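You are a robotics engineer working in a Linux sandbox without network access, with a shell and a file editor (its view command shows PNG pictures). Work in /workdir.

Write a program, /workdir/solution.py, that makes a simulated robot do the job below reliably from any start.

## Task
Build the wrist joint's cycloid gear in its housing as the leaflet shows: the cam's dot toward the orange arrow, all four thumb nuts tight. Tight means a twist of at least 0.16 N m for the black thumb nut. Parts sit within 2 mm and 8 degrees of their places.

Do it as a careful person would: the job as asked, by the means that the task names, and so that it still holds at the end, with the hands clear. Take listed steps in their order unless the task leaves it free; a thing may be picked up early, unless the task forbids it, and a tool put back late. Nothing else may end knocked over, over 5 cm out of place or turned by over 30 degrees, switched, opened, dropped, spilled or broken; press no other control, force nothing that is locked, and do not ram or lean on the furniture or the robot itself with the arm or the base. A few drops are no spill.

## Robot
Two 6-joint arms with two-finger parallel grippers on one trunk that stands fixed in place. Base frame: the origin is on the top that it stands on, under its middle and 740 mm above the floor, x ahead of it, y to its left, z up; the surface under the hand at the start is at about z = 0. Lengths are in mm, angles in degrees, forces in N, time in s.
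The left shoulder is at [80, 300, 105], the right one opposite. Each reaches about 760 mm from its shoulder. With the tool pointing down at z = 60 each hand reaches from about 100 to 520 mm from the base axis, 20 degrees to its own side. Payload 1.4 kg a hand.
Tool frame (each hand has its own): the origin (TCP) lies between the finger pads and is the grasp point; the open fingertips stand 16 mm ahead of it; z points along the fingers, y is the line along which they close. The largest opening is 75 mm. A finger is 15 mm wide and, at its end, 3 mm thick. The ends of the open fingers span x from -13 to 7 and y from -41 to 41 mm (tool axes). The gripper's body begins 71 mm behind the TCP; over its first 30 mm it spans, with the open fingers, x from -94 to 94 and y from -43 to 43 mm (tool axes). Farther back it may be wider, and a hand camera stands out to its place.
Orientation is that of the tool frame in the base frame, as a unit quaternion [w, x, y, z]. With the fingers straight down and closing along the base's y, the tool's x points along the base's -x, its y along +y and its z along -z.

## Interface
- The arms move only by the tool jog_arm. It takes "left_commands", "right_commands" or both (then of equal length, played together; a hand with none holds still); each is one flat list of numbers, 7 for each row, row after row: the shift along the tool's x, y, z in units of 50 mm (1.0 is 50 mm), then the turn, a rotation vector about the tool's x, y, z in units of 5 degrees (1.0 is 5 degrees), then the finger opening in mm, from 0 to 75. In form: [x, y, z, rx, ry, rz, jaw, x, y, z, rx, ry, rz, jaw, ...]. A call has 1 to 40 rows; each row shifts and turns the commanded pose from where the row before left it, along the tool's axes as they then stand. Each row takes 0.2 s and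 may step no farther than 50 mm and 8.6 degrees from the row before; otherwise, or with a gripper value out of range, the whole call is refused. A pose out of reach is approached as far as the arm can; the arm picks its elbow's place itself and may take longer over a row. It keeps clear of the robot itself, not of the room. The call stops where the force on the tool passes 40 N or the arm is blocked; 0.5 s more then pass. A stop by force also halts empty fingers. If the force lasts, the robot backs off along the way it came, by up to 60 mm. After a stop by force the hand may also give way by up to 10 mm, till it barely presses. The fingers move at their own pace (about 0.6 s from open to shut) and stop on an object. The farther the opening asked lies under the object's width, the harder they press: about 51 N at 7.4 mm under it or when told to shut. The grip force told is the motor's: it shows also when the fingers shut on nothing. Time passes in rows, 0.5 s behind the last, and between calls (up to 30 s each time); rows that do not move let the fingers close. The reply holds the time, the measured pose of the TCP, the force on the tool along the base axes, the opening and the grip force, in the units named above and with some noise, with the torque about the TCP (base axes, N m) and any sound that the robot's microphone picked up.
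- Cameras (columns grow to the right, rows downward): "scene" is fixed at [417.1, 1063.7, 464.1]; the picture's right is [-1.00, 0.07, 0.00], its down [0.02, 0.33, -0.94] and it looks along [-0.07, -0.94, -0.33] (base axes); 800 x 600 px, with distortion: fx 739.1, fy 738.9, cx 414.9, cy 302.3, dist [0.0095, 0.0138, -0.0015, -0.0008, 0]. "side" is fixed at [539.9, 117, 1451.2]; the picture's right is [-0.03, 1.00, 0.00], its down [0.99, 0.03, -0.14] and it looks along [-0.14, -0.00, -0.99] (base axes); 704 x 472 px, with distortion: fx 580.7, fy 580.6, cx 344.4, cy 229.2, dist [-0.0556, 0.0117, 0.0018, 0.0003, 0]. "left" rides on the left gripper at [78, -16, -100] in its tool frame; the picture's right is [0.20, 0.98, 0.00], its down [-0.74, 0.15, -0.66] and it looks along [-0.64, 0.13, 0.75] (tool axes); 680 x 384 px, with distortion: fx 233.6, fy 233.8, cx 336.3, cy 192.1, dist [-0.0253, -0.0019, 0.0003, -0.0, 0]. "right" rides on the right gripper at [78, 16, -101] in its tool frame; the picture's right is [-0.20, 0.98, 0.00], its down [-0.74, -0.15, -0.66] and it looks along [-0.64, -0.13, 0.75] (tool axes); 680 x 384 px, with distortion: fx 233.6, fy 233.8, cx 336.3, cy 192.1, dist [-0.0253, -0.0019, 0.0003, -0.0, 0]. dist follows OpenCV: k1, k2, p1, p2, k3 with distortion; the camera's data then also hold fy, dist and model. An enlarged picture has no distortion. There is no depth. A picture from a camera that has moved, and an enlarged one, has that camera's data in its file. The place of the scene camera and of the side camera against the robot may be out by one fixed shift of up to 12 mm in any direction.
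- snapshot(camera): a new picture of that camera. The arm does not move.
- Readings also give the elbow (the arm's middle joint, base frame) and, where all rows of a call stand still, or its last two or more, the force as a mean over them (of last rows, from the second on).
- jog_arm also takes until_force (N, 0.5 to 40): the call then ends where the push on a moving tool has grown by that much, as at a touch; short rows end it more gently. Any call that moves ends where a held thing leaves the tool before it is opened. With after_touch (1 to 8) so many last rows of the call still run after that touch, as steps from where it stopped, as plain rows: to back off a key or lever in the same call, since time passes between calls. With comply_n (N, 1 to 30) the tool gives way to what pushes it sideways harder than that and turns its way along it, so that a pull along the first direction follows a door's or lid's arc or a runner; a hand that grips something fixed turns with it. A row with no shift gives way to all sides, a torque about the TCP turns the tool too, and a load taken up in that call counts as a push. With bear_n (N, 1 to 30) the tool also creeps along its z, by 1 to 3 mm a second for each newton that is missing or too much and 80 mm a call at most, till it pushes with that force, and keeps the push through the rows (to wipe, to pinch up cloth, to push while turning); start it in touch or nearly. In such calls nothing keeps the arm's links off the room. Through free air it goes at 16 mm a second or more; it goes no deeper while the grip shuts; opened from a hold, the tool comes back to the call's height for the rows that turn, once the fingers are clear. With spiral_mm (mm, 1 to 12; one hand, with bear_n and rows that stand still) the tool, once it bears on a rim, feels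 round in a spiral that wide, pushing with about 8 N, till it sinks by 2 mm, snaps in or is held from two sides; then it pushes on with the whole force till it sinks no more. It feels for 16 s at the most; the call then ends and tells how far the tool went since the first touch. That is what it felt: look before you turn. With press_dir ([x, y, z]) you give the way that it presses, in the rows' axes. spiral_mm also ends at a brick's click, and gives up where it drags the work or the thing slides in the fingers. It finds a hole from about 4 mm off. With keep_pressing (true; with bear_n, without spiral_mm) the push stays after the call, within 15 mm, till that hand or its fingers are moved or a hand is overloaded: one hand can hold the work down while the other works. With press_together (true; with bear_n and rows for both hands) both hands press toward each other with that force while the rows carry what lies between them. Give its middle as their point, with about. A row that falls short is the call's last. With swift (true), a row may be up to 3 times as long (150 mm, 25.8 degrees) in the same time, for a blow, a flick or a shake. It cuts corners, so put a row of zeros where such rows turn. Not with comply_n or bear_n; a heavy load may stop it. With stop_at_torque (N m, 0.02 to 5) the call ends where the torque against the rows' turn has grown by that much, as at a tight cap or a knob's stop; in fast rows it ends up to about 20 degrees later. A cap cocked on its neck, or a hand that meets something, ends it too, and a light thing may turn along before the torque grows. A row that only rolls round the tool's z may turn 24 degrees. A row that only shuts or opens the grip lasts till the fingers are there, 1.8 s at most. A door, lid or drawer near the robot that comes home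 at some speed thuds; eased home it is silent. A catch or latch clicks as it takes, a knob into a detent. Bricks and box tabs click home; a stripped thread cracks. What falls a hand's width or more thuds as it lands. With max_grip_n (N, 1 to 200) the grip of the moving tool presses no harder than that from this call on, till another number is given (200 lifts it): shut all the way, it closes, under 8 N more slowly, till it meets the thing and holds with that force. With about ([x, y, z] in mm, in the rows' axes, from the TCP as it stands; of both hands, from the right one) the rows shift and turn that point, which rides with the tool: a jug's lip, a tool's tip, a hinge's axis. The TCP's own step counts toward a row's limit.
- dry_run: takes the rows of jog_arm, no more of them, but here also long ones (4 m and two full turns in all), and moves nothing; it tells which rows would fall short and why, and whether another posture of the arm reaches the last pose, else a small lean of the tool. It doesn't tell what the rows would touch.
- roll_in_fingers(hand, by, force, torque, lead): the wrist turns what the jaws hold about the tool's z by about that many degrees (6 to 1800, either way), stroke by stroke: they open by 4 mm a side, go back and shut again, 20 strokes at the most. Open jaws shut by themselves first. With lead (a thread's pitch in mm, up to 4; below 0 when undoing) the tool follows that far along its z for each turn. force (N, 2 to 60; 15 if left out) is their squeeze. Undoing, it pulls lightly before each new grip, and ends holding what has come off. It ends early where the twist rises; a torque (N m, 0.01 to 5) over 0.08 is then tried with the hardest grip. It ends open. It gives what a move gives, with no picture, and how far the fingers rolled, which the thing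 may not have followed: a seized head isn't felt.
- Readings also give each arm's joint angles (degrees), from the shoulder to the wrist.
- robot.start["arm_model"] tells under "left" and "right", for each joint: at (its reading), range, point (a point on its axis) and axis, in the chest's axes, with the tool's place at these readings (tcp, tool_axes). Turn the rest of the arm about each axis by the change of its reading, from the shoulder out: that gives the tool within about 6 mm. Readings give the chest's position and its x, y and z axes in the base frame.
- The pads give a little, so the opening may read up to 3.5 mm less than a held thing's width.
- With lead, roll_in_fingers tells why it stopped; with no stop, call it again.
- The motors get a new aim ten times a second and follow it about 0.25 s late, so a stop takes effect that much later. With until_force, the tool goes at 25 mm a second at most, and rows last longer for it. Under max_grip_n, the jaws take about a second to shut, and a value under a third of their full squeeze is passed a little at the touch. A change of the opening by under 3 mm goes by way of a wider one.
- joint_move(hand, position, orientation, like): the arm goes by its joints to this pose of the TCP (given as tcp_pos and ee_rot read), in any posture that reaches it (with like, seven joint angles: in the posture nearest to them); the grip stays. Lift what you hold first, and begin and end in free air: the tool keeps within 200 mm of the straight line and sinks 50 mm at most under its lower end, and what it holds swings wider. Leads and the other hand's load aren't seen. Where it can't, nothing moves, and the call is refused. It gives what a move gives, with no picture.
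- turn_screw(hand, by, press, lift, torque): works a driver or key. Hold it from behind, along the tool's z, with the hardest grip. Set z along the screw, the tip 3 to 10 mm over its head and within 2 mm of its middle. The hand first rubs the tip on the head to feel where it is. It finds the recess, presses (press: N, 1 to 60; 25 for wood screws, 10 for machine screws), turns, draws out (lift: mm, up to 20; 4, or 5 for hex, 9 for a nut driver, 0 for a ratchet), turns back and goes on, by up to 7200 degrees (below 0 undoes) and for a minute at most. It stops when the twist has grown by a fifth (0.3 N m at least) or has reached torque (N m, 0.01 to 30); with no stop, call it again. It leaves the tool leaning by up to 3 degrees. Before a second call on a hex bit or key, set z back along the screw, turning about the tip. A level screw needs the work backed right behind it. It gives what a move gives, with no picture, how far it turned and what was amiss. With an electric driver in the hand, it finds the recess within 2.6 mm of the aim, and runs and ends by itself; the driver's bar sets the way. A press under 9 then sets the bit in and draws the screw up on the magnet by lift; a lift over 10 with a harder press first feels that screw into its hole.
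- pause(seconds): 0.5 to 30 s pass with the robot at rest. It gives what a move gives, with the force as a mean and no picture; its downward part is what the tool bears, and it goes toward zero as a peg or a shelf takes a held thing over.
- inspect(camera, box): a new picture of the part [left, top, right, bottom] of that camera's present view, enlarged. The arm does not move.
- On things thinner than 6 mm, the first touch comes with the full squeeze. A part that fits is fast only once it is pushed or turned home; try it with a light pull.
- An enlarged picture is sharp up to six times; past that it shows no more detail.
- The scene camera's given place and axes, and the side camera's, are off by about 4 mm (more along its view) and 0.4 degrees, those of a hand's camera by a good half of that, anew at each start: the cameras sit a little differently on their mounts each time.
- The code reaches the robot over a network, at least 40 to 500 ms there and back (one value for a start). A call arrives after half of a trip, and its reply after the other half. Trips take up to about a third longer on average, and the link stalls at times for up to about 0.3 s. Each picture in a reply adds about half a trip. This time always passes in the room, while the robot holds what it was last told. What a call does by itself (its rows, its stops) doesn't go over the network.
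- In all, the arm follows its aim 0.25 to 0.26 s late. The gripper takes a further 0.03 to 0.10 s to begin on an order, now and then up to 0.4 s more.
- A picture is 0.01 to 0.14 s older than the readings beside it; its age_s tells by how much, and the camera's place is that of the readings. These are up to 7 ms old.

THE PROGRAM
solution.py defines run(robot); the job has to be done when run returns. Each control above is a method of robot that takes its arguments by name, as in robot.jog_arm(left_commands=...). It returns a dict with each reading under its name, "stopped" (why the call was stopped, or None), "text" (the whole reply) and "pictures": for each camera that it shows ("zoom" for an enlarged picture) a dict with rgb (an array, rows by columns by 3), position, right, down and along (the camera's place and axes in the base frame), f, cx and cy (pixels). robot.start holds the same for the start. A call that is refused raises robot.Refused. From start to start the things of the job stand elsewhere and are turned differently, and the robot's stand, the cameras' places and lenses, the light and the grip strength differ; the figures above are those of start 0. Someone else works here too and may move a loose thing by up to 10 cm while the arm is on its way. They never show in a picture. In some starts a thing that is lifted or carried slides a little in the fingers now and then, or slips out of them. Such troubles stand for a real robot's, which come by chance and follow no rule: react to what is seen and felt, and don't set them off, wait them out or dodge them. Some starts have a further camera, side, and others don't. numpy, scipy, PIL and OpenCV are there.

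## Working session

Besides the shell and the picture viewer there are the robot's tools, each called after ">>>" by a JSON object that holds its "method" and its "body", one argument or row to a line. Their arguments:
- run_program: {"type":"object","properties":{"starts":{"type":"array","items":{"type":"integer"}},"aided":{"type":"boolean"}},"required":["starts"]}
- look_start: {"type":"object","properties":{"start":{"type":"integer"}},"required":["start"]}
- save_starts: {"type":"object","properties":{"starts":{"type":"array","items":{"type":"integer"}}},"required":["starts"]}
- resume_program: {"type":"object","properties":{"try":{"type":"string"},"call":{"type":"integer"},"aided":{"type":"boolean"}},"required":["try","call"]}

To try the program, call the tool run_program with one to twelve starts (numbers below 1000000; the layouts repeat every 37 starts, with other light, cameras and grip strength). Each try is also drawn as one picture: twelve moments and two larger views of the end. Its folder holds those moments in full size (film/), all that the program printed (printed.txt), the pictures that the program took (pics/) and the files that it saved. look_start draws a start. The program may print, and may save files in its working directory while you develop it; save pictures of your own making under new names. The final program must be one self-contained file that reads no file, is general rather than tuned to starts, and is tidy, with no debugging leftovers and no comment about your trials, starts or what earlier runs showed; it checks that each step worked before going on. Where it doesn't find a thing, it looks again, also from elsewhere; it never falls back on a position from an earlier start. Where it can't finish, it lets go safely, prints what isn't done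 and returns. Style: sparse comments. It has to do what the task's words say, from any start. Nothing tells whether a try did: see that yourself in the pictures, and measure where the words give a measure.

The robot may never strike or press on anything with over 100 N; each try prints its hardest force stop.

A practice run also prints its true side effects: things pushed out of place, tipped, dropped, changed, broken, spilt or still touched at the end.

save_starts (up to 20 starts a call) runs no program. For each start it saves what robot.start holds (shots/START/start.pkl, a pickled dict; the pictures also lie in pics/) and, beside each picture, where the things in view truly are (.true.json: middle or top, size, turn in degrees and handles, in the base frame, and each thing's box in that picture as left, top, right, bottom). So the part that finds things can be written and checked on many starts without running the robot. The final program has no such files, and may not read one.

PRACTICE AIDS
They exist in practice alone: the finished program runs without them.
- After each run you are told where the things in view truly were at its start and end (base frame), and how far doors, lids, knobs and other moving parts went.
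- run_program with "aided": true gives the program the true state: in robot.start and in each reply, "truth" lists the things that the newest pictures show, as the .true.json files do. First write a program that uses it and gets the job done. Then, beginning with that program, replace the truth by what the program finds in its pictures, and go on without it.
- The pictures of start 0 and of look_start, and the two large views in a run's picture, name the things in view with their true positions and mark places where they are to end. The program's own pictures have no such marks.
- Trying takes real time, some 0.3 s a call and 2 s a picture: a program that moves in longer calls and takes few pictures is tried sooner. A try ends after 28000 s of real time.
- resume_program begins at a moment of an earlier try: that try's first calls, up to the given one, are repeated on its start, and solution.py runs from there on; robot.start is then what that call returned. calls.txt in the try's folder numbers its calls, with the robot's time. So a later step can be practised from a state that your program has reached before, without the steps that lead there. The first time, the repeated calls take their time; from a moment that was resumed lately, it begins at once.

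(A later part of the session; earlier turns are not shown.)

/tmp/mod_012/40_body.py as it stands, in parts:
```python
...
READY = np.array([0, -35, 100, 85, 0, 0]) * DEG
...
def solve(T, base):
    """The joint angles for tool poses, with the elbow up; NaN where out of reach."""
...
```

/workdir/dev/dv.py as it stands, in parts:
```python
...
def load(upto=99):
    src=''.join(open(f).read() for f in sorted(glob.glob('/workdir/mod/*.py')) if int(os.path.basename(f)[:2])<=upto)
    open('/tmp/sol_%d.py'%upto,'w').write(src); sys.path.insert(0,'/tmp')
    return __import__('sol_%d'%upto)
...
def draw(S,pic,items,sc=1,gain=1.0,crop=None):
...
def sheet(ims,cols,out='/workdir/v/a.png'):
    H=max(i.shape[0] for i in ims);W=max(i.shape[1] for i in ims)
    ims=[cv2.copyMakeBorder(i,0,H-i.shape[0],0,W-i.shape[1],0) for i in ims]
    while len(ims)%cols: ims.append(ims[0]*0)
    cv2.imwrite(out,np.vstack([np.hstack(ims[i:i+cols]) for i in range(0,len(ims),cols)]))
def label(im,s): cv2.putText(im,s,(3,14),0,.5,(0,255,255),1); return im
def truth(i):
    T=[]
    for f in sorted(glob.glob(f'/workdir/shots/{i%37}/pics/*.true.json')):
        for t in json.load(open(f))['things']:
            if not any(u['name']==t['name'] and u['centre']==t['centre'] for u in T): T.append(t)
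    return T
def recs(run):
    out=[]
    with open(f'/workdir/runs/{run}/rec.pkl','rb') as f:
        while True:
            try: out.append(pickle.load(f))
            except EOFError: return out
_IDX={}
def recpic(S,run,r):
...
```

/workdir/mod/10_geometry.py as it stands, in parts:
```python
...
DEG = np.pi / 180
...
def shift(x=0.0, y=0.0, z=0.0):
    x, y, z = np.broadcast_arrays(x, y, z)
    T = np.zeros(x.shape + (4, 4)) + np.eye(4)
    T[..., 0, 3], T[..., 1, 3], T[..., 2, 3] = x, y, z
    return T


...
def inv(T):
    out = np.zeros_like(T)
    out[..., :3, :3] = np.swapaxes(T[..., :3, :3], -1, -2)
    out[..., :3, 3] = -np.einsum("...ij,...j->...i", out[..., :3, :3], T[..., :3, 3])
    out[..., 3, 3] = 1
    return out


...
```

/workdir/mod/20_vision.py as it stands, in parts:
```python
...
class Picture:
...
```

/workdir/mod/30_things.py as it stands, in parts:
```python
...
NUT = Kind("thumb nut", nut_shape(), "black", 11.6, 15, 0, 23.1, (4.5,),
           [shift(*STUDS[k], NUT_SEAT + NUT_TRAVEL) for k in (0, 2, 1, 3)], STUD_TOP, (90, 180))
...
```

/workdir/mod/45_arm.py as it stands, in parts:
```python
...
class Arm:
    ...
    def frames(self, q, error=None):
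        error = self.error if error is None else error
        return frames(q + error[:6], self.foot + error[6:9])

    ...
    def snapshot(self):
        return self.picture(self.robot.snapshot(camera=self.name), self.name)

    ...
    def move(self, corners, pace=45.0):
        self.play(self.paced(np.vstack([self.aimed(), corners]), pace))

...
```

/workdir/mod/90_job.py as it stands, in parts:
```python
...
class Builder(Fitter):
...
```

```bash
cd /workdir && cat mod/85_fitting.py mod/90_job.py dev/x_lib.py dev/x_t.py dev/x_main.py dev/dv.py build.sh
```

```text
# ---------------------------------------------------------------- setting parts in

# Where to aim beside the seat on each try: toward the camera and across, in units of the part's leeway.
TRIALS = [(0, 0), (0, 0), (1, 0), (-1, 0), (0, 1), (0, -1), (1.8, 0), (-1.8, 0), (1, 1), (-1, -1), (1, -1), (-1, 1)]
TIGHT = 0.24
STROKE_STEP = 8 * DEG


class Fitter(Handler):
    def look_at_housing(self, arm, guess, doubt=1.0):
        """Where the housing shows from here; that takes up what the calibration leaves."""
        closed = bool(self.room.built(COVER))
        shape = CLOSED_HOUSING if closed else HOUSING
        others = [(t.kind.shape, t.pose) for t in self.room.built() if t.kind is NUT or not closed]
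        if arm.load:
            others.append((arm.load.kind.shape, arm.held_pose()))
        picture = arm.zoom(cage(guess @ shift(z=-12), 80, 62))
        guesses = scan(picture, shape, [guess], 5 * doubt, others, size=200) + [(0, guess)]
        fit = best_fit(picture, shape, guesses, np.array([0.008, 0.008, 0.008, 2, 2, 2]) * doubt, 1.5, others, guess)
        log("  look", fit.quality, fit.count, step_of(inv(guess) @ fit.pose) / [DEG, DEG, DEG, 1, 1, 1], show("look", picture, (shape, fit.pose, others)))  #dev
        return fit.pose if fit.quality > 0.55 and fit.count > 30 else guess

    def press_home(self, arm, seated, level):
        """Lowers the held part with a light push; tells how far it stays up."""
        lag = arm.aimed() - arm.q
        while True:
            depth = max(level - 12, -4.5)
            path = arm.joints(seated @ shift(z=[(level + depth) / 2, depth]) @ inv(arm.hold)) + lag
            if np.isnan(path).any():
                raise Trouble(f"the {arm.name} arm cannot reach the seat")
            arm.move(path, 6)
            log("    push", depth, step_of(inv(seated) @ arm.held_pose()) / [DEG, DEG, DEG, 1, 1, 1], arm.force)  #dev
            before, level = level, (inv(seated) @ arm.held_pose())[2, 3]
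            if before - level < 2 or (level < 1.8 and depth < -4):
                return level

    def set_in(self, arm, seat):
        """Lines the held part up over its seat by eye and pushes it home; False if it is badly held for that."""
        kind, room = arm.load.kind, self.room
        folds, rise = kind.folds or 36, hover_height(kind, seat)
        places = kind.seats[seat] @ spin(2, np.arange(folds) * 2 * np.pi / folds)
        costs = self.seat_effort(arm, room.housing @ places @ inv(arm.hold), kind.width + 5, rise)
        if not np.isfinite(costs.min()):
            return False
        place = places[costs.argmin()]
        gate = kind.mouth + 2.5 - place[2, 3]
        hover = shift(z=rise) @ room.housing @ place @ inv(arm.hold)
        self.go(arm, self.vantage(arm, hover, apply(room.housing, HOUSING.samples[::3, :3]), [], 0.35))
        log("set", kind.name, seat, arm.name, "q", arm.q / DEG, "cost", costs.min(), "aside", (arm.tool() - hover)[:3, 3])  #dev
        self.study_hold(arm)
        housing = first_seen = self.look_at_housing(arm, room.housing)
        if norm((arm.tool() - hover)[:2, 3]) > 15:
            self.go(arm, arm.joints(hover), 8.0)
        toward = inv(room.housing @ place) @ arm.camera()
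        toward = spin(2, np.arctan2(toward[1, 3], toward[0, 3]))
        for trial in TRIALS:
            aside = shift(*apply(toward, [1.1 * trial[0], 1.1 * trial[1], 0]))
            for look in range(5):
                miss = step_of(inv(housing @ place @ aside) @ arm.held_pose())
                log("  miss", miss / [DEG, DEG, DEG, 1, 1, 1], "lag", (arm.aimed() - arm.q) / DEG)  #dev
                if miss[5] < gate + 3 and norm(miss[3:5]) + abs(miss[2]) * kind.radius * bool(kind.folds) < 0.7 + 0.2 * look:
                    break
                goal = housing @ place @ aside @ shift(z=gate + 6 * (miss[5] > gate + 16)) @ inv(arm.hold)
                if np.isnan(arm.joints(goal)).any():
                    return False
                if miss[5] > gate + 10:
                    arm.nudge(shift(z=3) @ goal)
                arm.settle(goal, 0.6, arm.hold[:3, 3])
                self.study_hold(arm)
                housing = self.look_at_housing(arm, first_seen, 0.35 if kind is COVER else 0.7)
            if self.press_home(arm, housing @ place @ aside, gate) < 2.5:
                log("SEATED", kind.name, TRIALS.index(trial), (inv(housing @ place) @ arm.held_pose())[:3, 3])  #dev
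                self.release(arm, seat, housing, place)
                return True
            log("STUCK", kind.name, trial)  #dev
            arm.nudge(housing @ place @ shift(z=gate + 4) @ inv(arm.hold))
            self.study_hold(arm)
            housing = self.look_at_housing(arm, first_seen, 0.35 if kind is COVER else 0.7)
        return False

    def release(self, arm, seat, housing, place):
        """Lets go of a part in its seat, and looks whether it stays there as it should."""
        thing, kind, room = arm.load, arm.load.kind, self.room
        tool = housing @ place @ inv(arm.hold)
        self.let_go(arm, room.housing @ place, 7)
        thing.seat = seat
        arm.steer(shift(z=min(hover_height(kind, seat), 20)) @ tool)
        arm.steer(shift(z=max(hover_height(kind, seat), 35)) @ tool)
        if kind is COVER:
            miss = inv(housing) @ self.look_at_housing(arm, housing, 2.0)
        else:
            miss = self.misfit(arm, thing, self.look_at_housing(arm, housing))
        log("SITS", kind.name, None if miss is None else step_of(miss) / [DEG, DEG, DEG, 1, 1, 1])  #dev
        if miss is None:
            self.lose(thing)
        elif norm(miss[:3, 3]) > 2.3 or tilt_of(miss) > 4 * DEG:
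            thing.seat, thing.pose = None, thing.pose @ miss

    def misfit(self, arm, thing, housing):
        """How a built-in part stands against its pose on the map; None if it does not show."""
        kind, seen = thing.kind, housing @ inv(self.room.housing)
        others = [(HOUSING, housing)] + [(t.kind.shape, seen @ t.pose) for t in self.room.built() if t is not thing]
        expected = seen @ thing.pose
        picture = arm.zoom(cage(expected @ shift(z=-5), kind.radius + 4, kind.height + 14))
        guesses = [(0, expected @ shift(z=z)) for z in (0, -2, 2, 4, 7, 11, 15)]
        fit = best_fit(picture, kind.shape, guesses, [0.02, 0.02, 0.1, 0.6, 0.6, 5], 1.2, others, expected)
        log("  misfit", kind.name, fit.quality, fit.count, show("sits", picture, (kind.shape, fit.pose, others)))  #dev
        return inv(expected) @ fit.pose if fit.quality > 0.55 else None

    # ---- the thumb nuts

    def widest_stroke(self, thing):
        """The arm and the row of grasps, in clockwise order, that turn a nut farthest in one go."""
        turns, best = -STROKE_STEP * np.arange(90), (0.0, None, None)
        for arm, pitch in product(self.arms, (4, 11, 18, 26, 34)):
            options = grasp(NUT.tips[0], pitch * DEG, turns)
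            q = arm.joints(np.array([thing.pose @ shift(z=z) @ options for z in (0, -9, 25)]), 4 * DEG)
            fine = ~np.isnan(q).any((0, 2))
            if fine.any():
                fine[fine] = self.room.clearance(arm, q[0, fine], NUT.width + SPARE_OPENING, enough=4) > 2
            first = 0
            for k in range(len(turns)):
                if not fine[k] or (k > first and abs(q[0, k] - q[0, k - 1]).max() > 3 * STROKE_STEP):
                    first = k + 1
                    continue
                score = (k - first) * (1 - 0.005 * abs(pitch - 11)) * (1 - norm(arm.foot - thing.middle()) / 2000)
                best = max(best, (score, arm, options[first:k + 1]), key=lambda option: option[0])
        if best[0] < 2:
            raise Trouble("a thumb nut cannot be turned")
        return best[1:]

    def tighten(self, thing):
        """Runs a nut down its stud, stroke by stroke, till it bears on the cover and takes the twist."""
        room, (arm, options) = self.room, self.widest_stroke(thing)
        log("tighten", thing.seat, arm.name, len(options))  #dev
        opening, housing = NUT.width + SPARE_OPENING, room.housing
        arm.jaw = opening
        self.go(arm, arm.joints(shift(z=25) @ thing.pose @ options[0]))
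        twisted = False
        for _ in range(int(14 * 2 * np.pi / STROKE_STEP / len(options))):
            housing = self.look_at_housing(arm, housing)
            miss = self.misfit(arm, thing, housing)
            if miss is None:
                raise Trouble("a thumb nut does not show on its stud")
            thing.pose = thing.pose @ shift(z=miss[2, 3])
            level = thing.pose[2, 3] - PLATE_HEIGHT - NUT_SEAT
            log("NUT", level, miss[:2, 3], twisted)  #dev
            pose = housing @ inv(room.housing) @ thing.pose
            if twisted and level < 1.2:
                thing.tight = True
                arm.steer(shift(z=35) @ arm.tool())
                return
            arm.steer(pose @ options[0])
            arm.settle(pose @ options[0], 1.0)
            arm.grip(NUT.width - 8)
            done, twisted = self.stroke(arm, pose, options, level)
            arm.jaw = opening
            back = arm.joints(pose @ shift(z=1) @ options[[done, done] + list(range(done, -1, -1))])
            arm.play(back[~np.isnan(back[:, 0])])
        raise Trouble("a thumb nut does not come tight")

    def stroke(self, arm, pose, options, level):
        """Turns the gripped nut, slowly where it may meet the cover; tells how far, and whether it came tight."""
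        path = arm.joints(pose @ shift(z=-3) @ options)
        if np.isnan(path).any() or not arm.holds(NUT):
            raise Trouble("a thumb nut is not gripped")
        free = int((level - 0.8) / THREAD_PITCH * 2 * np.pi / STROKE_STEP)
        done = 0
        while done < len(path) - 1:
            last = min(max(free, done + 2), len(path) - 1)
            arm.play(path[done + 1:last + 1])
            done = last
            log("    turn", done, arm.torque, arm.width, (inv(pose @ options[done]) @ arm.tool())[:3, 3], (arm.aimed() - arm.q) / DEG)  #dev
            if arm.torque[2] > TIGHT:
                return done, True
        return done, False


# ---------------------------------------------------------------- the job

class Builder(Fitter):
    def handle(self, plan, seat):
        if self.pick(plan) and not (plan.direct and self.set_in(plan.arm, seat)):
            self.lift(plan.arm)
            self.put_down(plan.arm)

    def work_on(self, kind, seat):
        """Takes one step toward filling a seat."""
        room = self.room
        self.survey(lambda: room.loose(kind), 10)
        if not room.loose(kind):
            self.dismissed = []
            raise Trouble(f"no {kind.name} is to be seen")
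        plan = Plan()
        things = sorted(room.loose(kind), key=lambda t: (t.on_table(), norm(t.middle() - room.housing[:3, 3])))
        for thing in things:
            plan = cheapest(plan, self.plan(thing, seat))
            if plan.cost < 12 or (np.isfinite(plan.cost) and not thing.on_table()):
                break
        log("PLAN", kind.name, seat, plan.cost, plan.direct, plan.spare)  #dev
        if np.isfinite(plan.cost):
            return self.handle(plan, seat)
        for thing in things:
            if min(norm(arm.foot - thing.middle()) for arm in self.arms) > 600:
                pull = self.plan_pull(thing)
                if pull:
                    return self.pull_near(thing, *pull)
            for other in room.loose():
                if other is not thing and norm(other.middle() - thing.middle()) < other.kind.radius + 75:
                    plan = cheapest(plan, self.plan_move(other))
        if not np.isfinite(plan.cost):
            raise Trouble(f"no {kind.name} can be got at")
        self.handle(plan, seat)

    def clear_nuts_from_housing(self):
        """Moves away the nuts that could hardly be got at once the cover is on."""
        room = self.room
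        self.survey(lambda: len(room.loose(NUT)) >= len(NUT.seats), 6)
        for thing in room.loose(NUT):
            if thing in room.things and norm(thing.middle() - room.housing[:3, 3]) < 190:
                room.things.append(Thing(COVER, room.housing @ COVER.seats[0], 0))
                later = self.plan_move(thing).cost
                room.things.pop()
                plan = self.plan_move(thing)
                if later > plan.cost + 3:
                    self.handle(plan, None)

    def lift(self, arm):
        """Raises the hand till it, and what it holds, is clear of things nearby."""
        for rise in (40, 25, 12):
            if self.room.clearance(arm, arm.q, max(arm.jaw, arm.width), arm.cargo())[0] > 8:
                return
            if not np.isnan(arm.joints(shift(z=rise) @ arm.tool())).any():
                arm.nudge(shift(z=rise) @ arm.tool())

    def recover(self):
        """Gets both hands empty and into free air."""
        for arm in self.arms:
            if arm.load:
                arm.grip(arm.jaw)
                if not arm.holds(arm.load.kind):
                    thing, arm.load = arm.load, None
                    thing.pose = arm.tool() @ arm.hold
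                    self.lose(thing)
            elif arm.width > arm.jaw + 2:
                arm.grip(arm.width + SPARE_OPENING)
            self.lift(arm)
            if arm.load:
                self.put_down(arm)

    def persist(self, step, done, tries):
        """Repeats a step till it is done, clearing up after each mishap."""
        for _ in range(tries):
            if done():
                return
            try:
                self.recover()
                step()
            except Trouble as trouble:
                print(f"Trying again: {trouble}.")
                log("TROUBLE", trouble)  #dev
        if not done():
            raise Trouble("it did not work in several tries")

    def fill(self, kind):
        for seat in range(len(kind.seats)):
            self.persist(lambda: self.work_on(kind, seat), lambda: any(t.seat == seat for t in self.room.built(kind)), 14)

    def build(self):
        self.survey(lambda: not self.missing(), 14)
        for kind in KINDS:
            self.fill(kind)
        for nut in self.room.built(NUT):
            self.persist(lambda: self.tighten(nut), lambda: nut.tight, 4)


def _layout(robot):
    for i in range(37):
        s=_p.load(open(f'/workdir/shots/{i}/start.pkl','rb'))
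        if norm(np.subtract(s['pictures']['scene']['position'],robot.start['pictures']['scene']['position']))<1: return i
def _save(s,name):
    _p.dump((s.__dict__|{'arms':None,'room':None}, [dict(a.__dict__,robot=None,reply=None,load=None) for a in s.arms], dict(housing=s.room.housing,leaflet=s.room.leaflet), [(t.kind.name,t.pose,t.seat) for t in s.room.things]),open(name+'.state','wb')); log('STATE',name)
class _U(_p.Unpickler):
    def find_class(s,m,n): return globals()[n] if n in('Picture',) else super().find_class(m,n)
def _load(robot,path):
    d,arms,room,things=_U(open(path,'rb')).load(); s=Builder.__new__(Builder); s.__dict__.update(d); s.arms=[]
    for a in arms:
        arm=Arm.__new__(Arm); arm.__dict__.update(a); arm.robot=robot; s.arms.append(arm)
        if arm.lens is None: arm.lens=Picture(robot.snapshot(camera=arm.name)['pictures'][arm.name])
    s.room=Room(s.arms); s.room.__dict__.update(room)
    s.room.things=[Thing(next(k for k in KINDS if k.name==n),p,seat) for n,p,seat in things]
    return s
def run(robot):
    s=_load(robot,'/workdir/runs/012_start7/cover.state'); room=s.room
    s.fill(NUT); _save(s,'nuts')
    for nut in room.built(NUT): s.persist(lambda: s.tighten(nut), lambda: nut.tight, 2); _save(s,'tight%d'%nut.seat)
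    arm=next(a for a in s.arms if abs(a.q-a.rest).max()>.1); s.go(arm,arm.rest)
    log('LAG0',(arm.aimed()-arm.q)/DEG)
    r=robot.jog_arm(**{arm.name+'_commands':[.5,0,0,0,0,1,40]*6},until_force=.5); arm.read(r); odd(r); arm.aim_anew(r)
    arm.move([arm.rest]); log('LAG1',(arm.aimed()-arm.q)/DEG)
def _layout(robot):
    for i in range(37):
        s=_p.load(open(f'/workdir/shots/{i}/start.pkl','rb'))
        if norm(np.subtract(s['pictures']['scene']['position'],robot.start['pictures']['scene']['position']))<1: return i
def _save(s,name):
    r=s.arms[0].robot
    for a in s.arms: a.robot=None; a.reply=None
    _p.dump((s.__dict__|{'arms':None,'room':None}, [dict(a.__dict__,lens=None,load=None) for a in s.arms], dict(housing=s.room.housing,leaflet=s.room.leaflet), [(t.kind.name,t.pose,t.seat) for t in s.room.things]),open(name+'.state','wb')); log('STATE',name)
    for a in s.arms: a.robot=r
def nut_test(s):
    room=s.room
    s.survey(lambda: room.loose(NUT))
    th=min(room.loose(NUT),key=lambda t:norm(t.pose[:2,3]-room.housing[:2,3]))
    seat=int(np.argmin([min(norm((room.housing@x)[:2,3]-a.foot[:2]) for a in s.arms) for x in NUT.seats]))
    for k in range(4):
        p=s.plan(th,seat); assert s.pick(p)
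        if p.stopover is None: break
        s.put_down(p.arm,p.stopover)
    arm=p.arm
    old=s.press_home; box={}
    def ph(a,seated,gate): box['l']=old(a,seated,gate); box['s']=seated; return 0
    s.press_home=ph; s.set_in(arm,seat); seated=box['s']; level=box['l']
    def at(yaw,z): return arm.joints(seated@spin(2,yaw*DEG)@shift(z=z)@inv(arm.hold),1*DEG)
    ys=np.arange(-200,201,8); Q=at(ys,level); ok=~np.isnan(Q[:,0]); ok[ok]=room.clearance(arm,Q[ok],34,but=th)>3
    lo=hi=25
    while lo>0 and ok[lo-1]: lo-=1
    while hi<50 and ok[hi+1]: hi+=1
    log('RANGE',ys[lo],ys[hi],level)
    start=0
    for k in range(30):
        arm.play(at(np.arange(start,ys[lo]-1,-8),level-3.5))
        m=step_of(inv(seated)@arm.held_pose()); log('STROKE',k,start-ys[lo],'lev',m[3:],'lag',(arm.aimed()-arm.q)/DEG,arm.force,arm.torque,arm.width)
        level=m[5]; tz=arm.torque[2]
        arm.jaw=32; arm.play([at(ys[lo],level)]*2)
        arm.play(at(np.arange(ys[lo],ys[hi]+1,8),level)); start=ys[hi]
        ld=arm.load; arm.load=None; H=s.look_at_housing(arm,room.housing); ex=H@NUT.seats[seat]@shift(z=level)
        pic=arm.zoom(cage(ex,16,20)); f=best_fit(pic,NUT.shape,[(0,ex@shift(z=z)) for z in (0,-2,2)],[.03,.03,.1,.5,.5,5],1.2,[],ex); arm.load=ld
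        z=step_of(inv(H@NUT.seats[seat])@f.pose); log('NUT',f.quality,z/[DEG,DEG,DEG,1,1,1],show('nut',pic,(NUT.shape,f.pose)))
        if abs(tz)>.35 and k>1: break
        level=z[5]; arm.settle(seated@spin(2,start*DEG)@shift(z=level)@inv(arm.hold),1.); arm.grip(15)
def run(robot):
    s=Handler(robot); room=s.room; L=_layout(robot)
    try:
        s.set_up(); s.survey(lambda: not s.missing(), 14); _save(s,'survey')
        if L in (3,4): return nut_test(s)
        for kind in KINDS[:-1]:
            for seat in range(len(kind.seats)):
                for attempt in range(6):
                    if not room.loose(kind): s.survey(lambda: room.loose(kind),8)
                    if not room.loose(kind): raise Trouble('lost '+kind.name)
                    th=min(room.loose(kind),key=lambda t:norm(t.pose[:2,3]-room.housing[:2,3])); p=s.plan(th,seat)
                    log('PLAN',kind.name,seat,p.cost,p.stopover is not None)
                    if not np.isfinite(p.cost): raise Trouble('no plan')
                    if not s.pick(p): continue
                    seated=None if p.stopover is not None else s.set_in(p.arm,seat)
                    if seated is None: s.put_down(p.arm,p.stopover); continue
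                    s.release(p.arm,seat,seated); s.sits_right(p.arm,th); break
            _save(s,kind.name)
    except Trouble as t: print('TROUBLE',t); log('TROUBLE',t)
import glob,json,pickle,sys,os,time
import numpy as np, cv2
def load(upto=99):
    src=''.join(open(f).read() for f in sorted(glob.glob('/workdir/mod/*.py')) if int(os.path.basename(f)[:2])<=upto)
    open('/tmp/sol_%d.py'%upto,'w').write(src); sys.path.insert(0,'/tmp')
    return __import__('sol_%d'%upto)
np.set_printoptions(precision=2,suppress=True,linewidth=200)
def pdata(base):
    p=json.load(open(base+'.json')); p['rgb']=cv2.imread(base+'.png')[:,:,::-1].copy(); return p
def draw(S,pic,items,sc=1,gain=1.0,crop=None):
    im=cv2.resize(pic.rgb[:,:,::-1],None,fx=sc,fy=sc,interpolation=cv2.INTER_CUBIC)
    if gain!=1: im=(255*(im/255.)**(1/gain)).astype('u1')
    allu=[]
    for it,col in zip(items,[(0,0,255),(0,255,0),(255,0,255),(0,255,255)]*20):
        _,uv,_=S.outline(pic,*it); allu.append(uv)
        for u in uv: cv2.circle(im,tuple(int(x) for x in ((u+.5)*sc-.5)*16),16,col,-1,cv2.LINE_AA,4)
    if crop and len(allu[0]):
        u=allu[0]*sc; c=(u.min(0)+u.max(0))/2; w=np.ptp(u,axis=0).max()*.62
        M=np.array([[crop/2/w,0,crop/2-c[0]*crop/2/w],[0,crop/2/w,crop/2-c[1]*crop/2/w]]); im=cv2.warpAffine(im,M,(crop,crop),flags=cv2.INTER_CUBIC)
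    return im
def sheet(ims,cols,out='/workdir/v/a.png'):
    H=max(i.shape[0] for i in ims);W=max(i.shape[1] for i in ims)
    ims=[cv2.copyMakeBorder(i,0,H-i.shape[0],0,W-i.shape[1],0) for i in ims]
    while len(ims)%cols: ims.append(ims[0]*0)
    cv2.imwrite(out,np.vstack([np.hstack(ims[i:i+cols]) for i in range(0,len(ims),cols)]))
def label(im,s): cv2.putText(im,s,(3,14),0,.5,(0,255,255),1); return im
def truth(i):
    T=[]
    for f in sorted(glob.glob(f'/workdir/shots/{i%37}/pics/*.true.json')):
        for t in json.load(open(f))['things']:
            if not any(u['name']==t['name'] and u['centre']==t['centre'] for u in T): T.append(t)
    return T
def recs(run):
    out=[]
    with open(f'/workdir/runs/{run}/rec.pkl','rb') as f:
        while True:
            try: out.append(pickle.load(f))
            except EOFError: return out
_IDX={}
def recpic(S,run,r):
    import zlib
    if run not in _IDX:
        c=f'/tmp/idx_{run}.pkl'
        if not os.path.exists(c): pickle.dump({zlib.crc32(cv2.imread(f)[::8,::8,::-1].tobytes()):f[:-4] for f in glob.glob(f'/workdir/runs/{run}/pics/*.png')},open(c,'wb'))
        _IDX[run]=pickle.load(open(c,'rb'))
    p=S.Picture(pdata(_IDX[run][r['key']])); p.place=r['place']
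    if r['mount'] is not None: p.hand=(S.hand_shape(r['jaw']),r['mount'])
    return p
#!/bin/bash
# build.sh [final | extra.py]
cd /workdir
if [ "$1" = final ]; then cat mod/*.py | grep -v '#dev$' > solution.py; else cat mod/*.py $1 > solution.py; fi
python3 -m py_compile solution.py && wc -l solution.py
```

View /workdir/v/a.png

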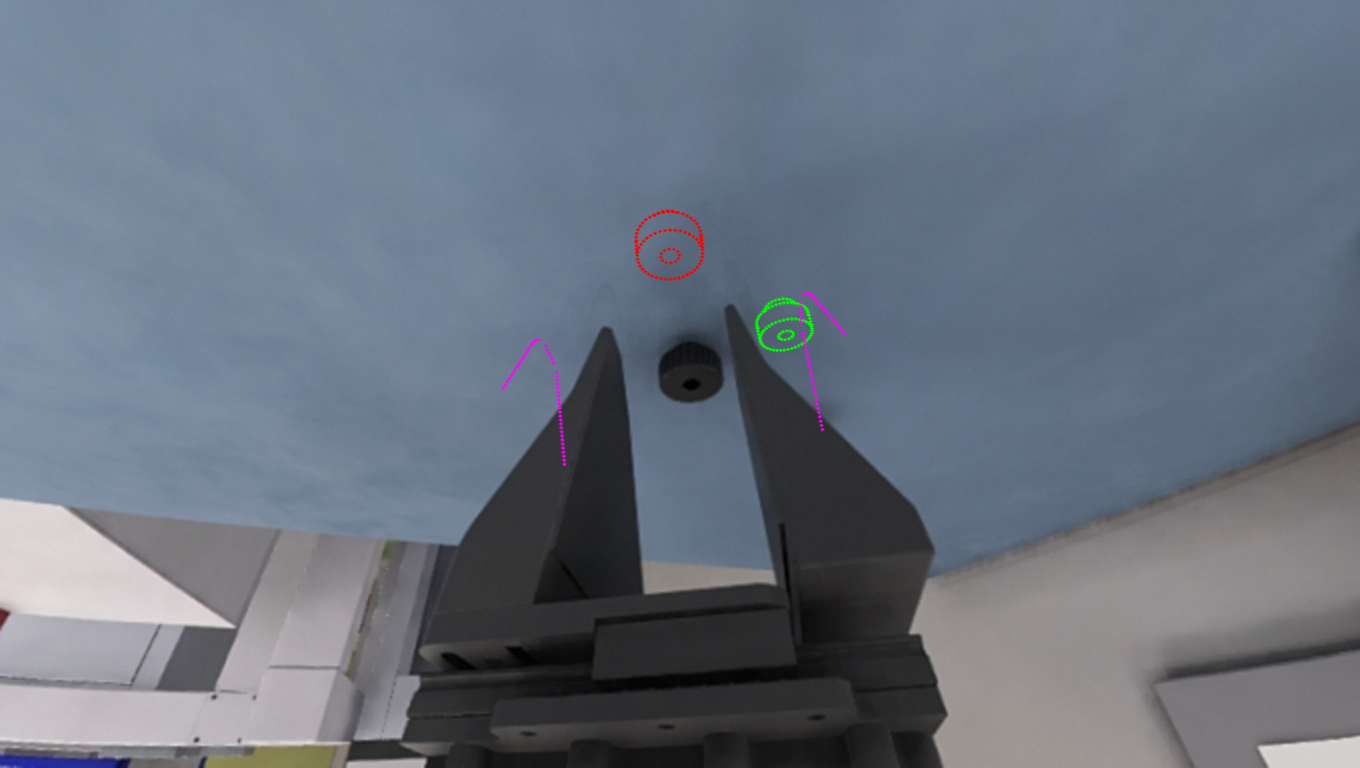

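```bash
cd /workdir && cat > /tmp/a.py <<'E'
import sys; sys.path.insert(0,'dev')
from dv import *
S=load(); D=S.DEG
R=recs('013_start7')
sh=[r for r in R if r['what']=='show' and r['n']==37][0]
i=[k for k,r in enumerate(R) if r is sh][0]
for r in R[i-6:i+1]:
    if r['what']=='move': print(r['t'],r['arm'],len(r['path']),'end',r['path'][-1]/D,'q',r['q']/D); P=r['path']
    else: print(r['t'],r['name'],r['place'][:3,3])
print(P/D)
for n in('724_right','725_zoom'):
    p=json.load(open(f'runs/013_start7/pics/{n}.json')); print(n,p['position'],p['along'],p.get('age_s'))
E
python3 /tmp/a.py; grep -n -E '^ *(72[0-9]|71[89])' runs/013_start7/calls.txt | cut -c1-200 | head; ls runs/013_start7 | head -5; tail -3 runs/013_start7/calls.txt | cut -c1-200
```

```text
807.1 right 4 end [35.55  2.02 96.69 67.93 -0.37  0.86] q [35.55  2.05 96.95 67.56 -0.41  0.92]
808.4 right 3 end [35.55  2.36 92.91 71.38 -0.37  0.86] q [35.57  2.4  93.17 71.13 -0.34  0.93]
808.4 look [ 199.93 -177.44  242.39]
808.4 sits [ 199.93 -177.44  242.39]
811.1 left 1 end [-10. -35.  70.  75.   0.   0.] q [ -6.7 -35.   70.2  74.8   3.4   1.1]
814.2 right 12 end [-11.55  60.27  26.03  71.13  -0.4   -1.3 ] q [-11.56  59.4   26.67  70.16  -0.4   -1.51]
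814.2 cam_0 [ 474.02 -370.44  136.77]
[[ 33.66   4.68  90.23  71.37  -0.37   0.77]
 [ 29.96   9.23  84.97  71.35  -0.37   0.6 ]
 [ 24.82  15.55  77.67  71.32  -0.38   0.37]
 [ 19.85  21.66  70.62  71.3   -0.38   0.14]
 [ 15.04  27.58  63.79  71.27  -0.38  -0.08]
 [ 10.37  33.32  57.16  71.25  -0.38  -0.3 ]
 [  5.83  38.9   50.71  71.22  -0.39  -0.5 ]
 [  1.4   44.35  44.42  71.2   -0.39  -0.71]
 [ -2.93  49.67  38.27  71.18  -0.39  -0.91]
 [ -7.17  54.89  32.24  71.16  -0.4   -1.1 ]
 [-10.1   58.49  28.09  71.14  -0.4   -1.23]
 [-11.55  60.27  26.03  71.13  -0.4   -1.3 ]]
724_right [485.8, -372.7, 143.5] [0.8598, -0.2908, -0.4197] 0.038
725_zoom [484.1, -372.3, 138.8] [0.849, -0.2884, -0.4427] 0.053
718:718 906.5 s inspect
719:719 911.3 s inspect
720:720 916.0 s jog_arm
721:721 918.4 s jog_arm
722:722 918.5 s snapshot
723:723 919.0 s inspect
724:724 922.9 s jog_arm
725:725 925.2 s jog_arm
726:726 925.4 s snapshot
727:727 925.9 s inspect
calls.txt
film
film.png
log.txt
nuts.state
876 1177.6 s jog_arm
877 1177.8 s inspect
878 1178.3 s inspect
```

```bash
cd /workdir && cat > /tmp/a.py <<'E'
import sys; sys.path.insert(0,'dev')
from dv import *
import zlib
S=load(); D=S.DEG
R=recs('013_start7')
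sh=[r for r in R if r['what']=='show' and r['n']==37][0]
recpic(S,'013_start7',sh)
import dv
print(dv._IDX['013_start7'][sh['key']])
fs=sorted(glob.glob('runs/013_start7/pics/*.json')); print(len(fs),fs[0],fs[-1])
k=[i for i,f in enumerate(fs) if f[:-5].endswith(os.path.basename(dv._IDX['013_start7'][sh['key']]))][0]
for f in fs[k-3:k+4]:
    p=json.load(open(f)); print(f[-16:],p['position'],p['along'],p.get('age_s'),p.get('time'))
print(sh['place'])
E
python3 /tmp/a.py; awk '$2>809 && $2<822' runs/013_start7/calls.txt; grep -n -E '^ *81[0-9]\.' runs/013_start7/log.txt | cut -c1-220 | head -20
```

```text
/workdir/runs/013_start7/pics/725_zoom
143 runs/013_start7/pics/628_zoom.json runs/013_start7/pics/936_zoom.json
cs/720_zoom.json [207.7, -171.3, 240.2] [0.7287, 0.3515, -0.5877] 0.024 None
cs/721_zoom.json [207.7, -171.3, 240.2] [0.7287, 0.3515, -0.5877] 0.033 None
s/724_right.json [485.8, -372.7, 143.5] [0.8598, -0.2908, -0.4197] 0.038 None
cs/725_zoom.json [484.1, -372.3, 138.8] [0.849, -0.2884, -0.4427] 0.053 None
s/728_right.json [355.4, -367.7, 276.2] [0.8774, 0.3044, -0.3707] 0.026 None
cs/729_zoom.json [354.3, -367.6, 277.9] [0.8838, 0.3033, -0.3561] 0.04 None
cs/730_zoom.json [354.9, -367.5, 278.3] [0.8854, 0.3032, -0.3524] 0.037 None
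[[   0.36    0.46    0.81  474.02]
 [   0.93   -0.23   -0.28 -370.44]
 [   0.06    0.85   -0.52  136.77]
 [   0.      0.      0.      1.  ]]
670 809.1 s inspect
671 811.1 s jog_arm
672 814.2 s jog_arm
673 814.4 s snapshot
674 814.9 s inspect
675 819.1 s jog_arm
676 821.2 s jog_arm
677 821.4 s snapshot
678 821.8 s inspect
107: 814.2   23 LOST thumb nut [ 583.77 -406.53    0.  ]
108: 814.2   23 LOST thumb nut [ 648.43 -376.52    0.  ]
109: 814.2   24   ident cam 0 0.53 120 [ 676.83 -428.82    1.13] -178.85 37
110: 814.2   24   ident thumb nut 0 0.45 100 [ 675.03 -428.31   -3.08] -0.0 38
111: 814.2   25   ident cam 90 0.55 121 [ 682.01 -428.01    9.08] 141.69 39
112: 814.2   25   ident thumb nut 90 0.54 130 [ 664.19 -425.13    7.24] -16.51 40
113: 814.2   26   ident cam 180 0.57 109 [ 675.47 -428.39   19.3 ] 0.0 41
114: 814.2   26   ident thumb nut 180 0.49 122 [ 665.69 -421.8    15.29] 0.0 42
115: 814.2   26 blob black [ 685.09 -431.42    9.  ] 2.93 None
```

```bash
cd /workdir && cat > /tmp/a.py <<'E'
import sys; sys.path.insert(0,'dev')
from dv import *
for t in truth(7):
    if 'nut' in t['name'] or 'cover' in t['name']: print(t['name'],t['centre'])
E
python3 /tmp/a.py; grep -E 'LOST|blob|sight|PLAN|SEATED|put ' runs/013_start7/log.txt | cut -c1-170 | awk '$1>800' | head -70
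```

```text
gear cover [535.0, -292.0, 11.0]
black thumb nut [437.0, -472.0, 8.0]
black thumb nut [602.0, -405.0, 8.0]
black thumb nut [717.0, -175.0, 8.0]
 804.5   22 SEATED thumb nut 0 [-1.17  0.19 -1.09]
 808.4   23 PLAN thumb nut 2 1.15 True 10.0
 814.2   23 LOST thumb nut [ 583.77 -406.53    0.  ]
 814.2   23 LOST thumb nut [ 648.43 -376.52    0.  ]
 814.2   26 blob black [ 685.09 -431.42    9.  ] 2.93 None
 821.2   30 blob black [ 498.87 -390.67    9.  ] 0.84 None
 821.2   32 blob black [ 545.34 -366.15    9.  ] 0.81 None
 821.2   33 blob white [ 509.53 -146.39    9.  ] 0.18 None
 821.2   35 blob white [ 778.09 -441.32    9.  ] 0.59 None
 834.7   39 blob black [500.12 -80.7    9.  ] 0.1 None
 834.7   42 blob black [513.59 -97.38   9.  ] 0.11 None
 834.7   46 blob black [ 575.99 -402.5     9.  ] 0.35 thumb nut
 834.7   49 blob black [ 653.17 -364.36    9.  ] 0.15 None
 834.7   50 PLAN thumb nut 2 1.15 True 10.0
 853.8   50 LOST thumb nut [ 584.77 -401.81    0.  ]
 858.2   54 blob black [ 504.17 -363.76    9.  ] 0.73 None
 858.2   57 blob black [ 549.13 -335.38    9.  ] 0.7 None
 868.1   58 blob black [504.97 -90.88   9.  ] 1.17 None
 868.1   61 blob black [ 582.13 -400.35    9.  ] 1.03 thumb nut
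 868.1   62 PLAN thumb nut 2 1.15 True 10.0
 877.0   62 LOST thumb nut [ 583.7  -401.36    0.  ]
 877.0   65 blob black [ 640.17 -421.1     9.  ] 2.12 None
 884.1   68 blob black [ 482.53 -372.75    9.  ] 0.82 None
 884.1   71 blob black [ 531.27 -342.36    9.  ] 0.21 None
 884.1   73 blob white [ 514.23 -144.24    9.  ] 0.11 None
 884.1   74 blob white [ 237.36 -696.27    9.  ] 0.59 None
 898.4   79 blob black [ 581.14 -401.69    9.  ] 1.09 thumb nut
 898.4   82 blob black [ 643.46 -371.73    9.  ] 1.09 thumb nut
 898.4   87 blob black [ 710.23 -618.21    9.  ] 2.45 None
 898.4   90 blob black [ 782.91 -534.41    9.  ] 0.47 None
 898.4   91 PLAN thumb nut 2 1.15 True 10.0
 918.4   91 LOST thumb nut [ 582.96 -402.64    0.  ]
 918.4   91 LOST thumb nut [ 646.41 -372.57    0.  ]
 918.4   93 blob black [ 657.87 -426.61    9.  ] 2.49 None
 925.2   97 blob black [ 615.62 -369.17    9.  ] 1.09 None
 925.2  101 blob black [ 558.05 -396.88    9.  ] 1.16 None
 925.2  104 blob black [ 689.5  -562.86    9.  ] 0.14 None
 925.2  105 blob white [ 896.56 -388.03    9.  ] 0.08 None
 925.2  107 blob white [ 371.32 -794.74    9.  ] 0.22 None
 943.3  108 blob black [ 583.76 -405.13    9.  ] 1.27 thumb nut
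 943.3  111 blob black [ 646.58 -375.54    9.  ] 1.22 thumb nut
 943.3  112 blob white [ 458.07 -849.08    9.  ] 0.17 None
 943.3  112 PLAN thumb nut 2 1.15 True 10.0
 952.1  112 LOST thumb nut [ 585.68 -405.17    0.  ]
 952.1  112 LOST thumb nut [ 650.   -375.17    0.  ]
 952.1  115 blob black [ 697.26 -433.52    9.  ] 3.27 None
 958.6  118 blob black [ 521.32 -390.31    9.  ] 0.49 None
 958.6  120 blob black [ 563.11 -365.33    9.  ] 0.74 None
 958.6  121 blob white [ 506.17 -132.12    9.  ] 0.18 None
 969.6  124 blob black [ 648.48 -373.86    9.  ] 1.33 thumb nut
 969.6  125 blob black [ 585.32 -403.82    9.  ] 1.26 thumb nut
 969.6  126 blob white [ 262.86 -728.14    9.  ] 0.38 None
 969.6  127 PLAN thumb nut 2 1.15 True 10.0
 979.4  127 LOST thumb nut [ 651.06 -375.04    0.  ]
 979.4  127 LOST thumb nut [ 586.49 -404.89    0.  ]
 983.5  131 blob black [ 477.99 -401.46    9.  ] 0.76 None
 983.5  133 blob black [ 521.78 -379.88    9.  ] 0.72 None
 983.5  134 blob white [ 499.57 -161.7     9.  ] 0.17 None
 983.5  138 blob white [ 761.52 -371.58    9.  ] 0.24 None
 998.4  140 blob black [ 582.89 -405.2     9.  ] 1.23 thumb nut
 998.4  141 PLAN thumb nut 2 1.15 True 10.0
1003.7  141 LOST thumb nut [ 584.31 -404.94    0.  ]
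1003.7  145 blob black [ 671.71 -428.67    9.  ] 2.78 None
1011.6  149 blob black [ 501.04 -395.14    9.  ] 0.82 None
1011.6  152 blob black [ 546.07 -371.47    9.  ] 0.79 None
1011.6  153 blob white [ 507.67 -144.71    9.  ] 0.18 None
1011.6  155 blob white [ 785.91 -386.37    9.  ] 0.35 None
1026.1  160 blob black [ 388.59 -206.88    9.  ] 0.12 None
1026.1  163 blob black [ 580.69 -407.86    9.  ] 1.14 thumb nut
1026.1  166 blob black [ 642.57 -378.42    9.  ] 1.12 thumb nut
```

```bash
cd /workdir && cat > /tmp/a.py <<'E'
import sys; sys.path.insert(0,'dev')
from dv import *
S=load(); D=S.DEG
R=recs('013_start7')
ims=[]
for n in (37,43,49):
    sh=[r for r in R if r['what']=='show' and r['n']==n][0]
    p=recpic(S,'013_start7',sh)
    ims.append(label(draw(S,p,[(S.NUT.shape,S.shift(584,-405,0)),(S.NUT.shape,S.shift(648,-375,0))],gain=1.5),str(n)))
    print(n,sh['t'],sh['place'][:3,3],sh['place'][:3,2],p.told[:3,3],p.told[:3,2])
for r in R:
    if r['what']=='move' and 813<r['t']<836: print(r['t'],r['arm'],len(r['path']),'end',r['path'][-1]/D,'q',r['q']/D, S.frames(r['q'],np.array([60,-300,0]))[6][:3,3],r['force'])
ims.append(cv2.imread('runs/013_start7/pics/728_right.png'))
sheet(ims,2)
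E
python3 /tmp/a.py
```

```text
37 814.2 [ 474.02 -370.44  136.77] [ 0.81 -0.28 -0.52] [ 484.1 -372.3  138.8] [ 0.85 -0.29 -0.44]
43 821.2 [ 345.42 -365.81  277.24] [ 0.85  0.31 -0.42] [ 354.3 -367.6  277.9] [ 0.88  0.3  -0.36]
49 821.2 [ 346.01 -365.72  277.58] [ 0.85  0.31 -0.42] [ 354.9 -367.5  278.3] [ 0.89  0.3  -0.35]
814.2 right 12 end [-11.55  60.27  26.03  71.13  -0.4   -1.3 ] q [-11.56  59.4   26.67  70.16  -0.4   -1.51] [ 593.1 -409.    78.4] [-2.5  0.  -0.8]
819.1 left 1 end [-10. -35.  70.  75.   0.   0.] q [ -6.7 -35.   70.2  74.8   3.3   1.1] [ 229.13 -328.66  432.59] [ 1.  -0.5 -0.4]
821.2 right 7 end [-10.62  24.97  51.05  82.33 -23.56 -27.72] q [-10.54  25.97  50.36  83.17 -23.07 -27.58] [ 466.9 -328.5  224.8] [ 2.9 -0.6  2.7]
832.4 left 1 end [-10. -35.  70.  75.   0.   0.] q [ -6.7 -35.   70.2  74.8   3.4   1.1] [ 229.08 -328.94  432.6 ] [ 0.3 -0.1  0.3]
834.7 right 8 end [  0.71   4.38  79.63  68.01 -10.16  26.64] q [  0.83   4.72  79.52  68.21 -10.03  26.8 ] [ 412.3 -246.4  226.5] [0.5 0.  0.7]
```

View /workdir/v/a.png

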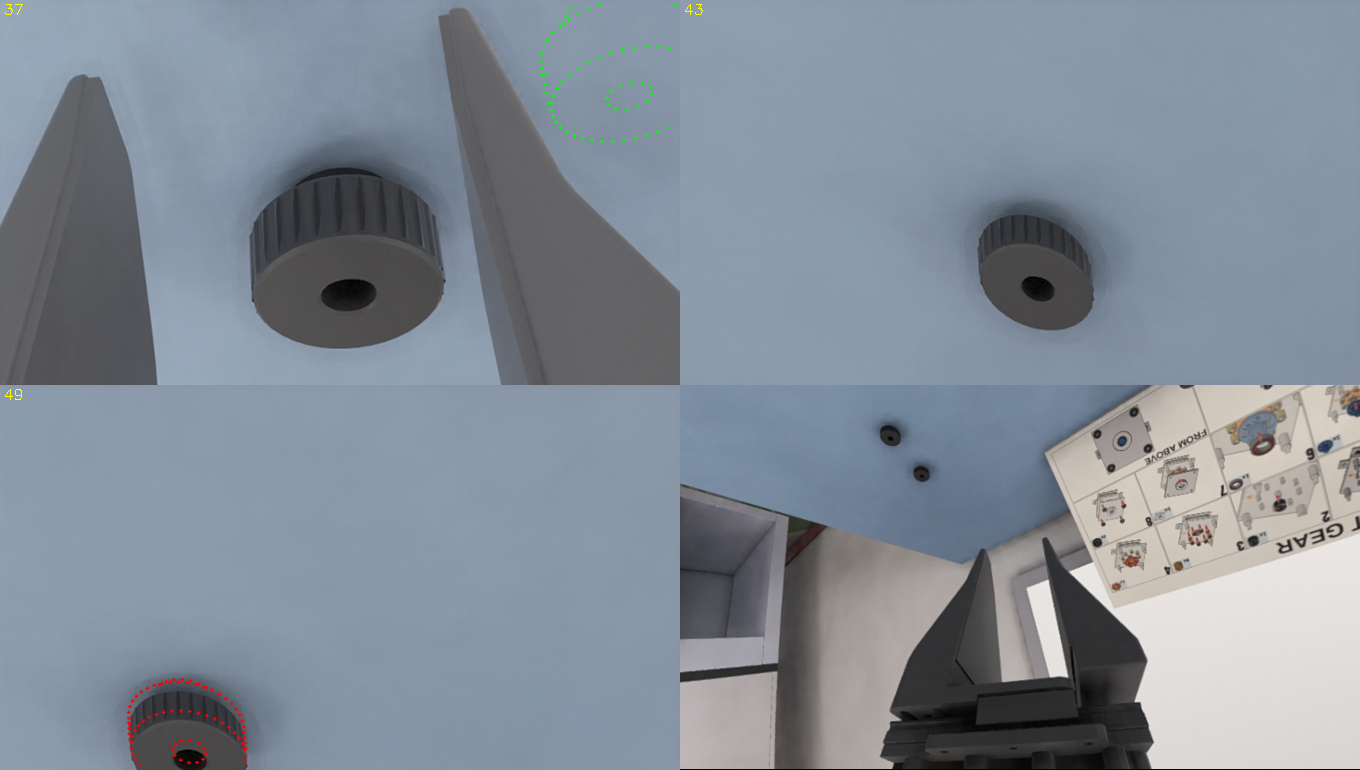

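```bash
cd /workdir && cat > /tmp/x.py <<'E'
def run(robot):
    s=Builder(robot); arm=s.arms[1]; arm.jaw=33.
    Q=np.array([[35.55,2.36,92.91,71.38,-.37,.86],[-11.55,60.27,26.03,71.13,-.4,-1.3],[-10.62,24.97,51.05,82.33,-23.56,-27.72],[-11.55,45,55,55,0,0],[-10,-20,100,80,0,0]])*DEG
    arm.move([READY])
    out=[]
    for k,q in enumerate(Q):
        arm.move([q]); row=[(arm.reply['time'],arm.q,None)]
        if k:
            for i in range(12):
                r=robot.snapshot(camera='right'); p=Picture(r['pictures']['right'])
                row.append((r.get('time'),solve(p.told@inv(arm.told_mount),arm.foot),p.rgb))
        out.append(row)
    _p.dump(out,open('lag.pkl','wb'))
E
./build.sh /tmp/x.py
```

```text
2097 solution.py
```

>>> {"method": "run_program", "body": {
  "starts": [7]
}}

```text
start 7: the program ran to its end; ended at 28 s after 54 calls; force stops 0; side effects: none; picture: runs/014_start7/film.png
truly, at the start (base frame, mm): eccentric cam middle [501.0, -117.0, 9.0], turned -44.0 degrees; bronze roller middle [239.0, -84.0, 8.0], turned -95.0 degrees; bronze roller middle [196.0, -154.0, 8.0], turned -82.0 degrees; bronze roller middle [164.0, 76.0, 8.0], turned -83.0 degrees; bronze roller middle [307.0, -26.0, 8.0], turned -81.0 degrees; bronze roller middle [229.0, 231.0, 8.0], turned 169.0 degrees; bronze roller middle [289.0, 56.0, 8.0], turned -152.0 degrees; bronze roller middle [223.0, 58.0, 8.0], turned 137.0 degrees; bronze roller middle [180.0, -207.0, 8.0], turned 164.0 degrees; cycloid disc middle [73.0, -80.0, 12.0], turned 99.0 degrees; output flange middle [292.0, -223.0, 20.0], turned 34.0 degrees; ball bearing middle [451.0, -66.0, 5.0], turned -71.0 degrees; gear cover middle [535.0, -292.0, 11.0],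 turned -39.0 degrees; black thumb nut middle [437.0, -472.0, 8.0], turned -86.0 degrees; black thumb nut middle [602.0, -405.0, 8.0], turned -66.0 degrees; black thumb nut middle [717.0, -175.0, 8.0], turned 105.0 degrees
truly, at the end (base frame, mm): eccentric cam middle [501.0, -117.0, 9.0], turned -44.0 degrees; bronze roller middle [239.0, -84.0, 8.0], turned -95.0 degrees; bronze roller middle [196.0, -154.0, 8.0], turned -82.0 degrees; bronze roller middle [164.0, 76.0, 8.0], turned -83.0 degrees; bronze roller middle [307.0, -26.0, 8.0], turned -81.0 degrees; bronze roller middle [229.0, 231.0, 8.0], turned 169.0 degrees; bronze roller middle [289.0, 56.0, 8.0], turned -152.0 degrees; bronze roller middle [223.0, 58.0, 8.0], turned 137.0 degrees; bronze roller middle [180.0, -207.0, 8.0], turned 164.0 degrees; cycloid disc middle [73.0, -80.0, 12.0], turned 99.0 degrees; output flange middle [292.0, -223.0, 20.0], turned 34.0 degrees; ball bearing middle [451.0, -66.0, 5.0], turned -71.0 degrees; gear cover middle [535.0, -292.0, 11.0], turned -39.0 degrees; black thumb nut middle [437.0, -472.0, 8.0], turned -86.0 degrees; black thumb nut middle [602.0, -405.0, 8.0], turned -66.0 degrees; black thumb nut middle [717.0, -175.0, 8.0], turned 105.0 degrees
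```

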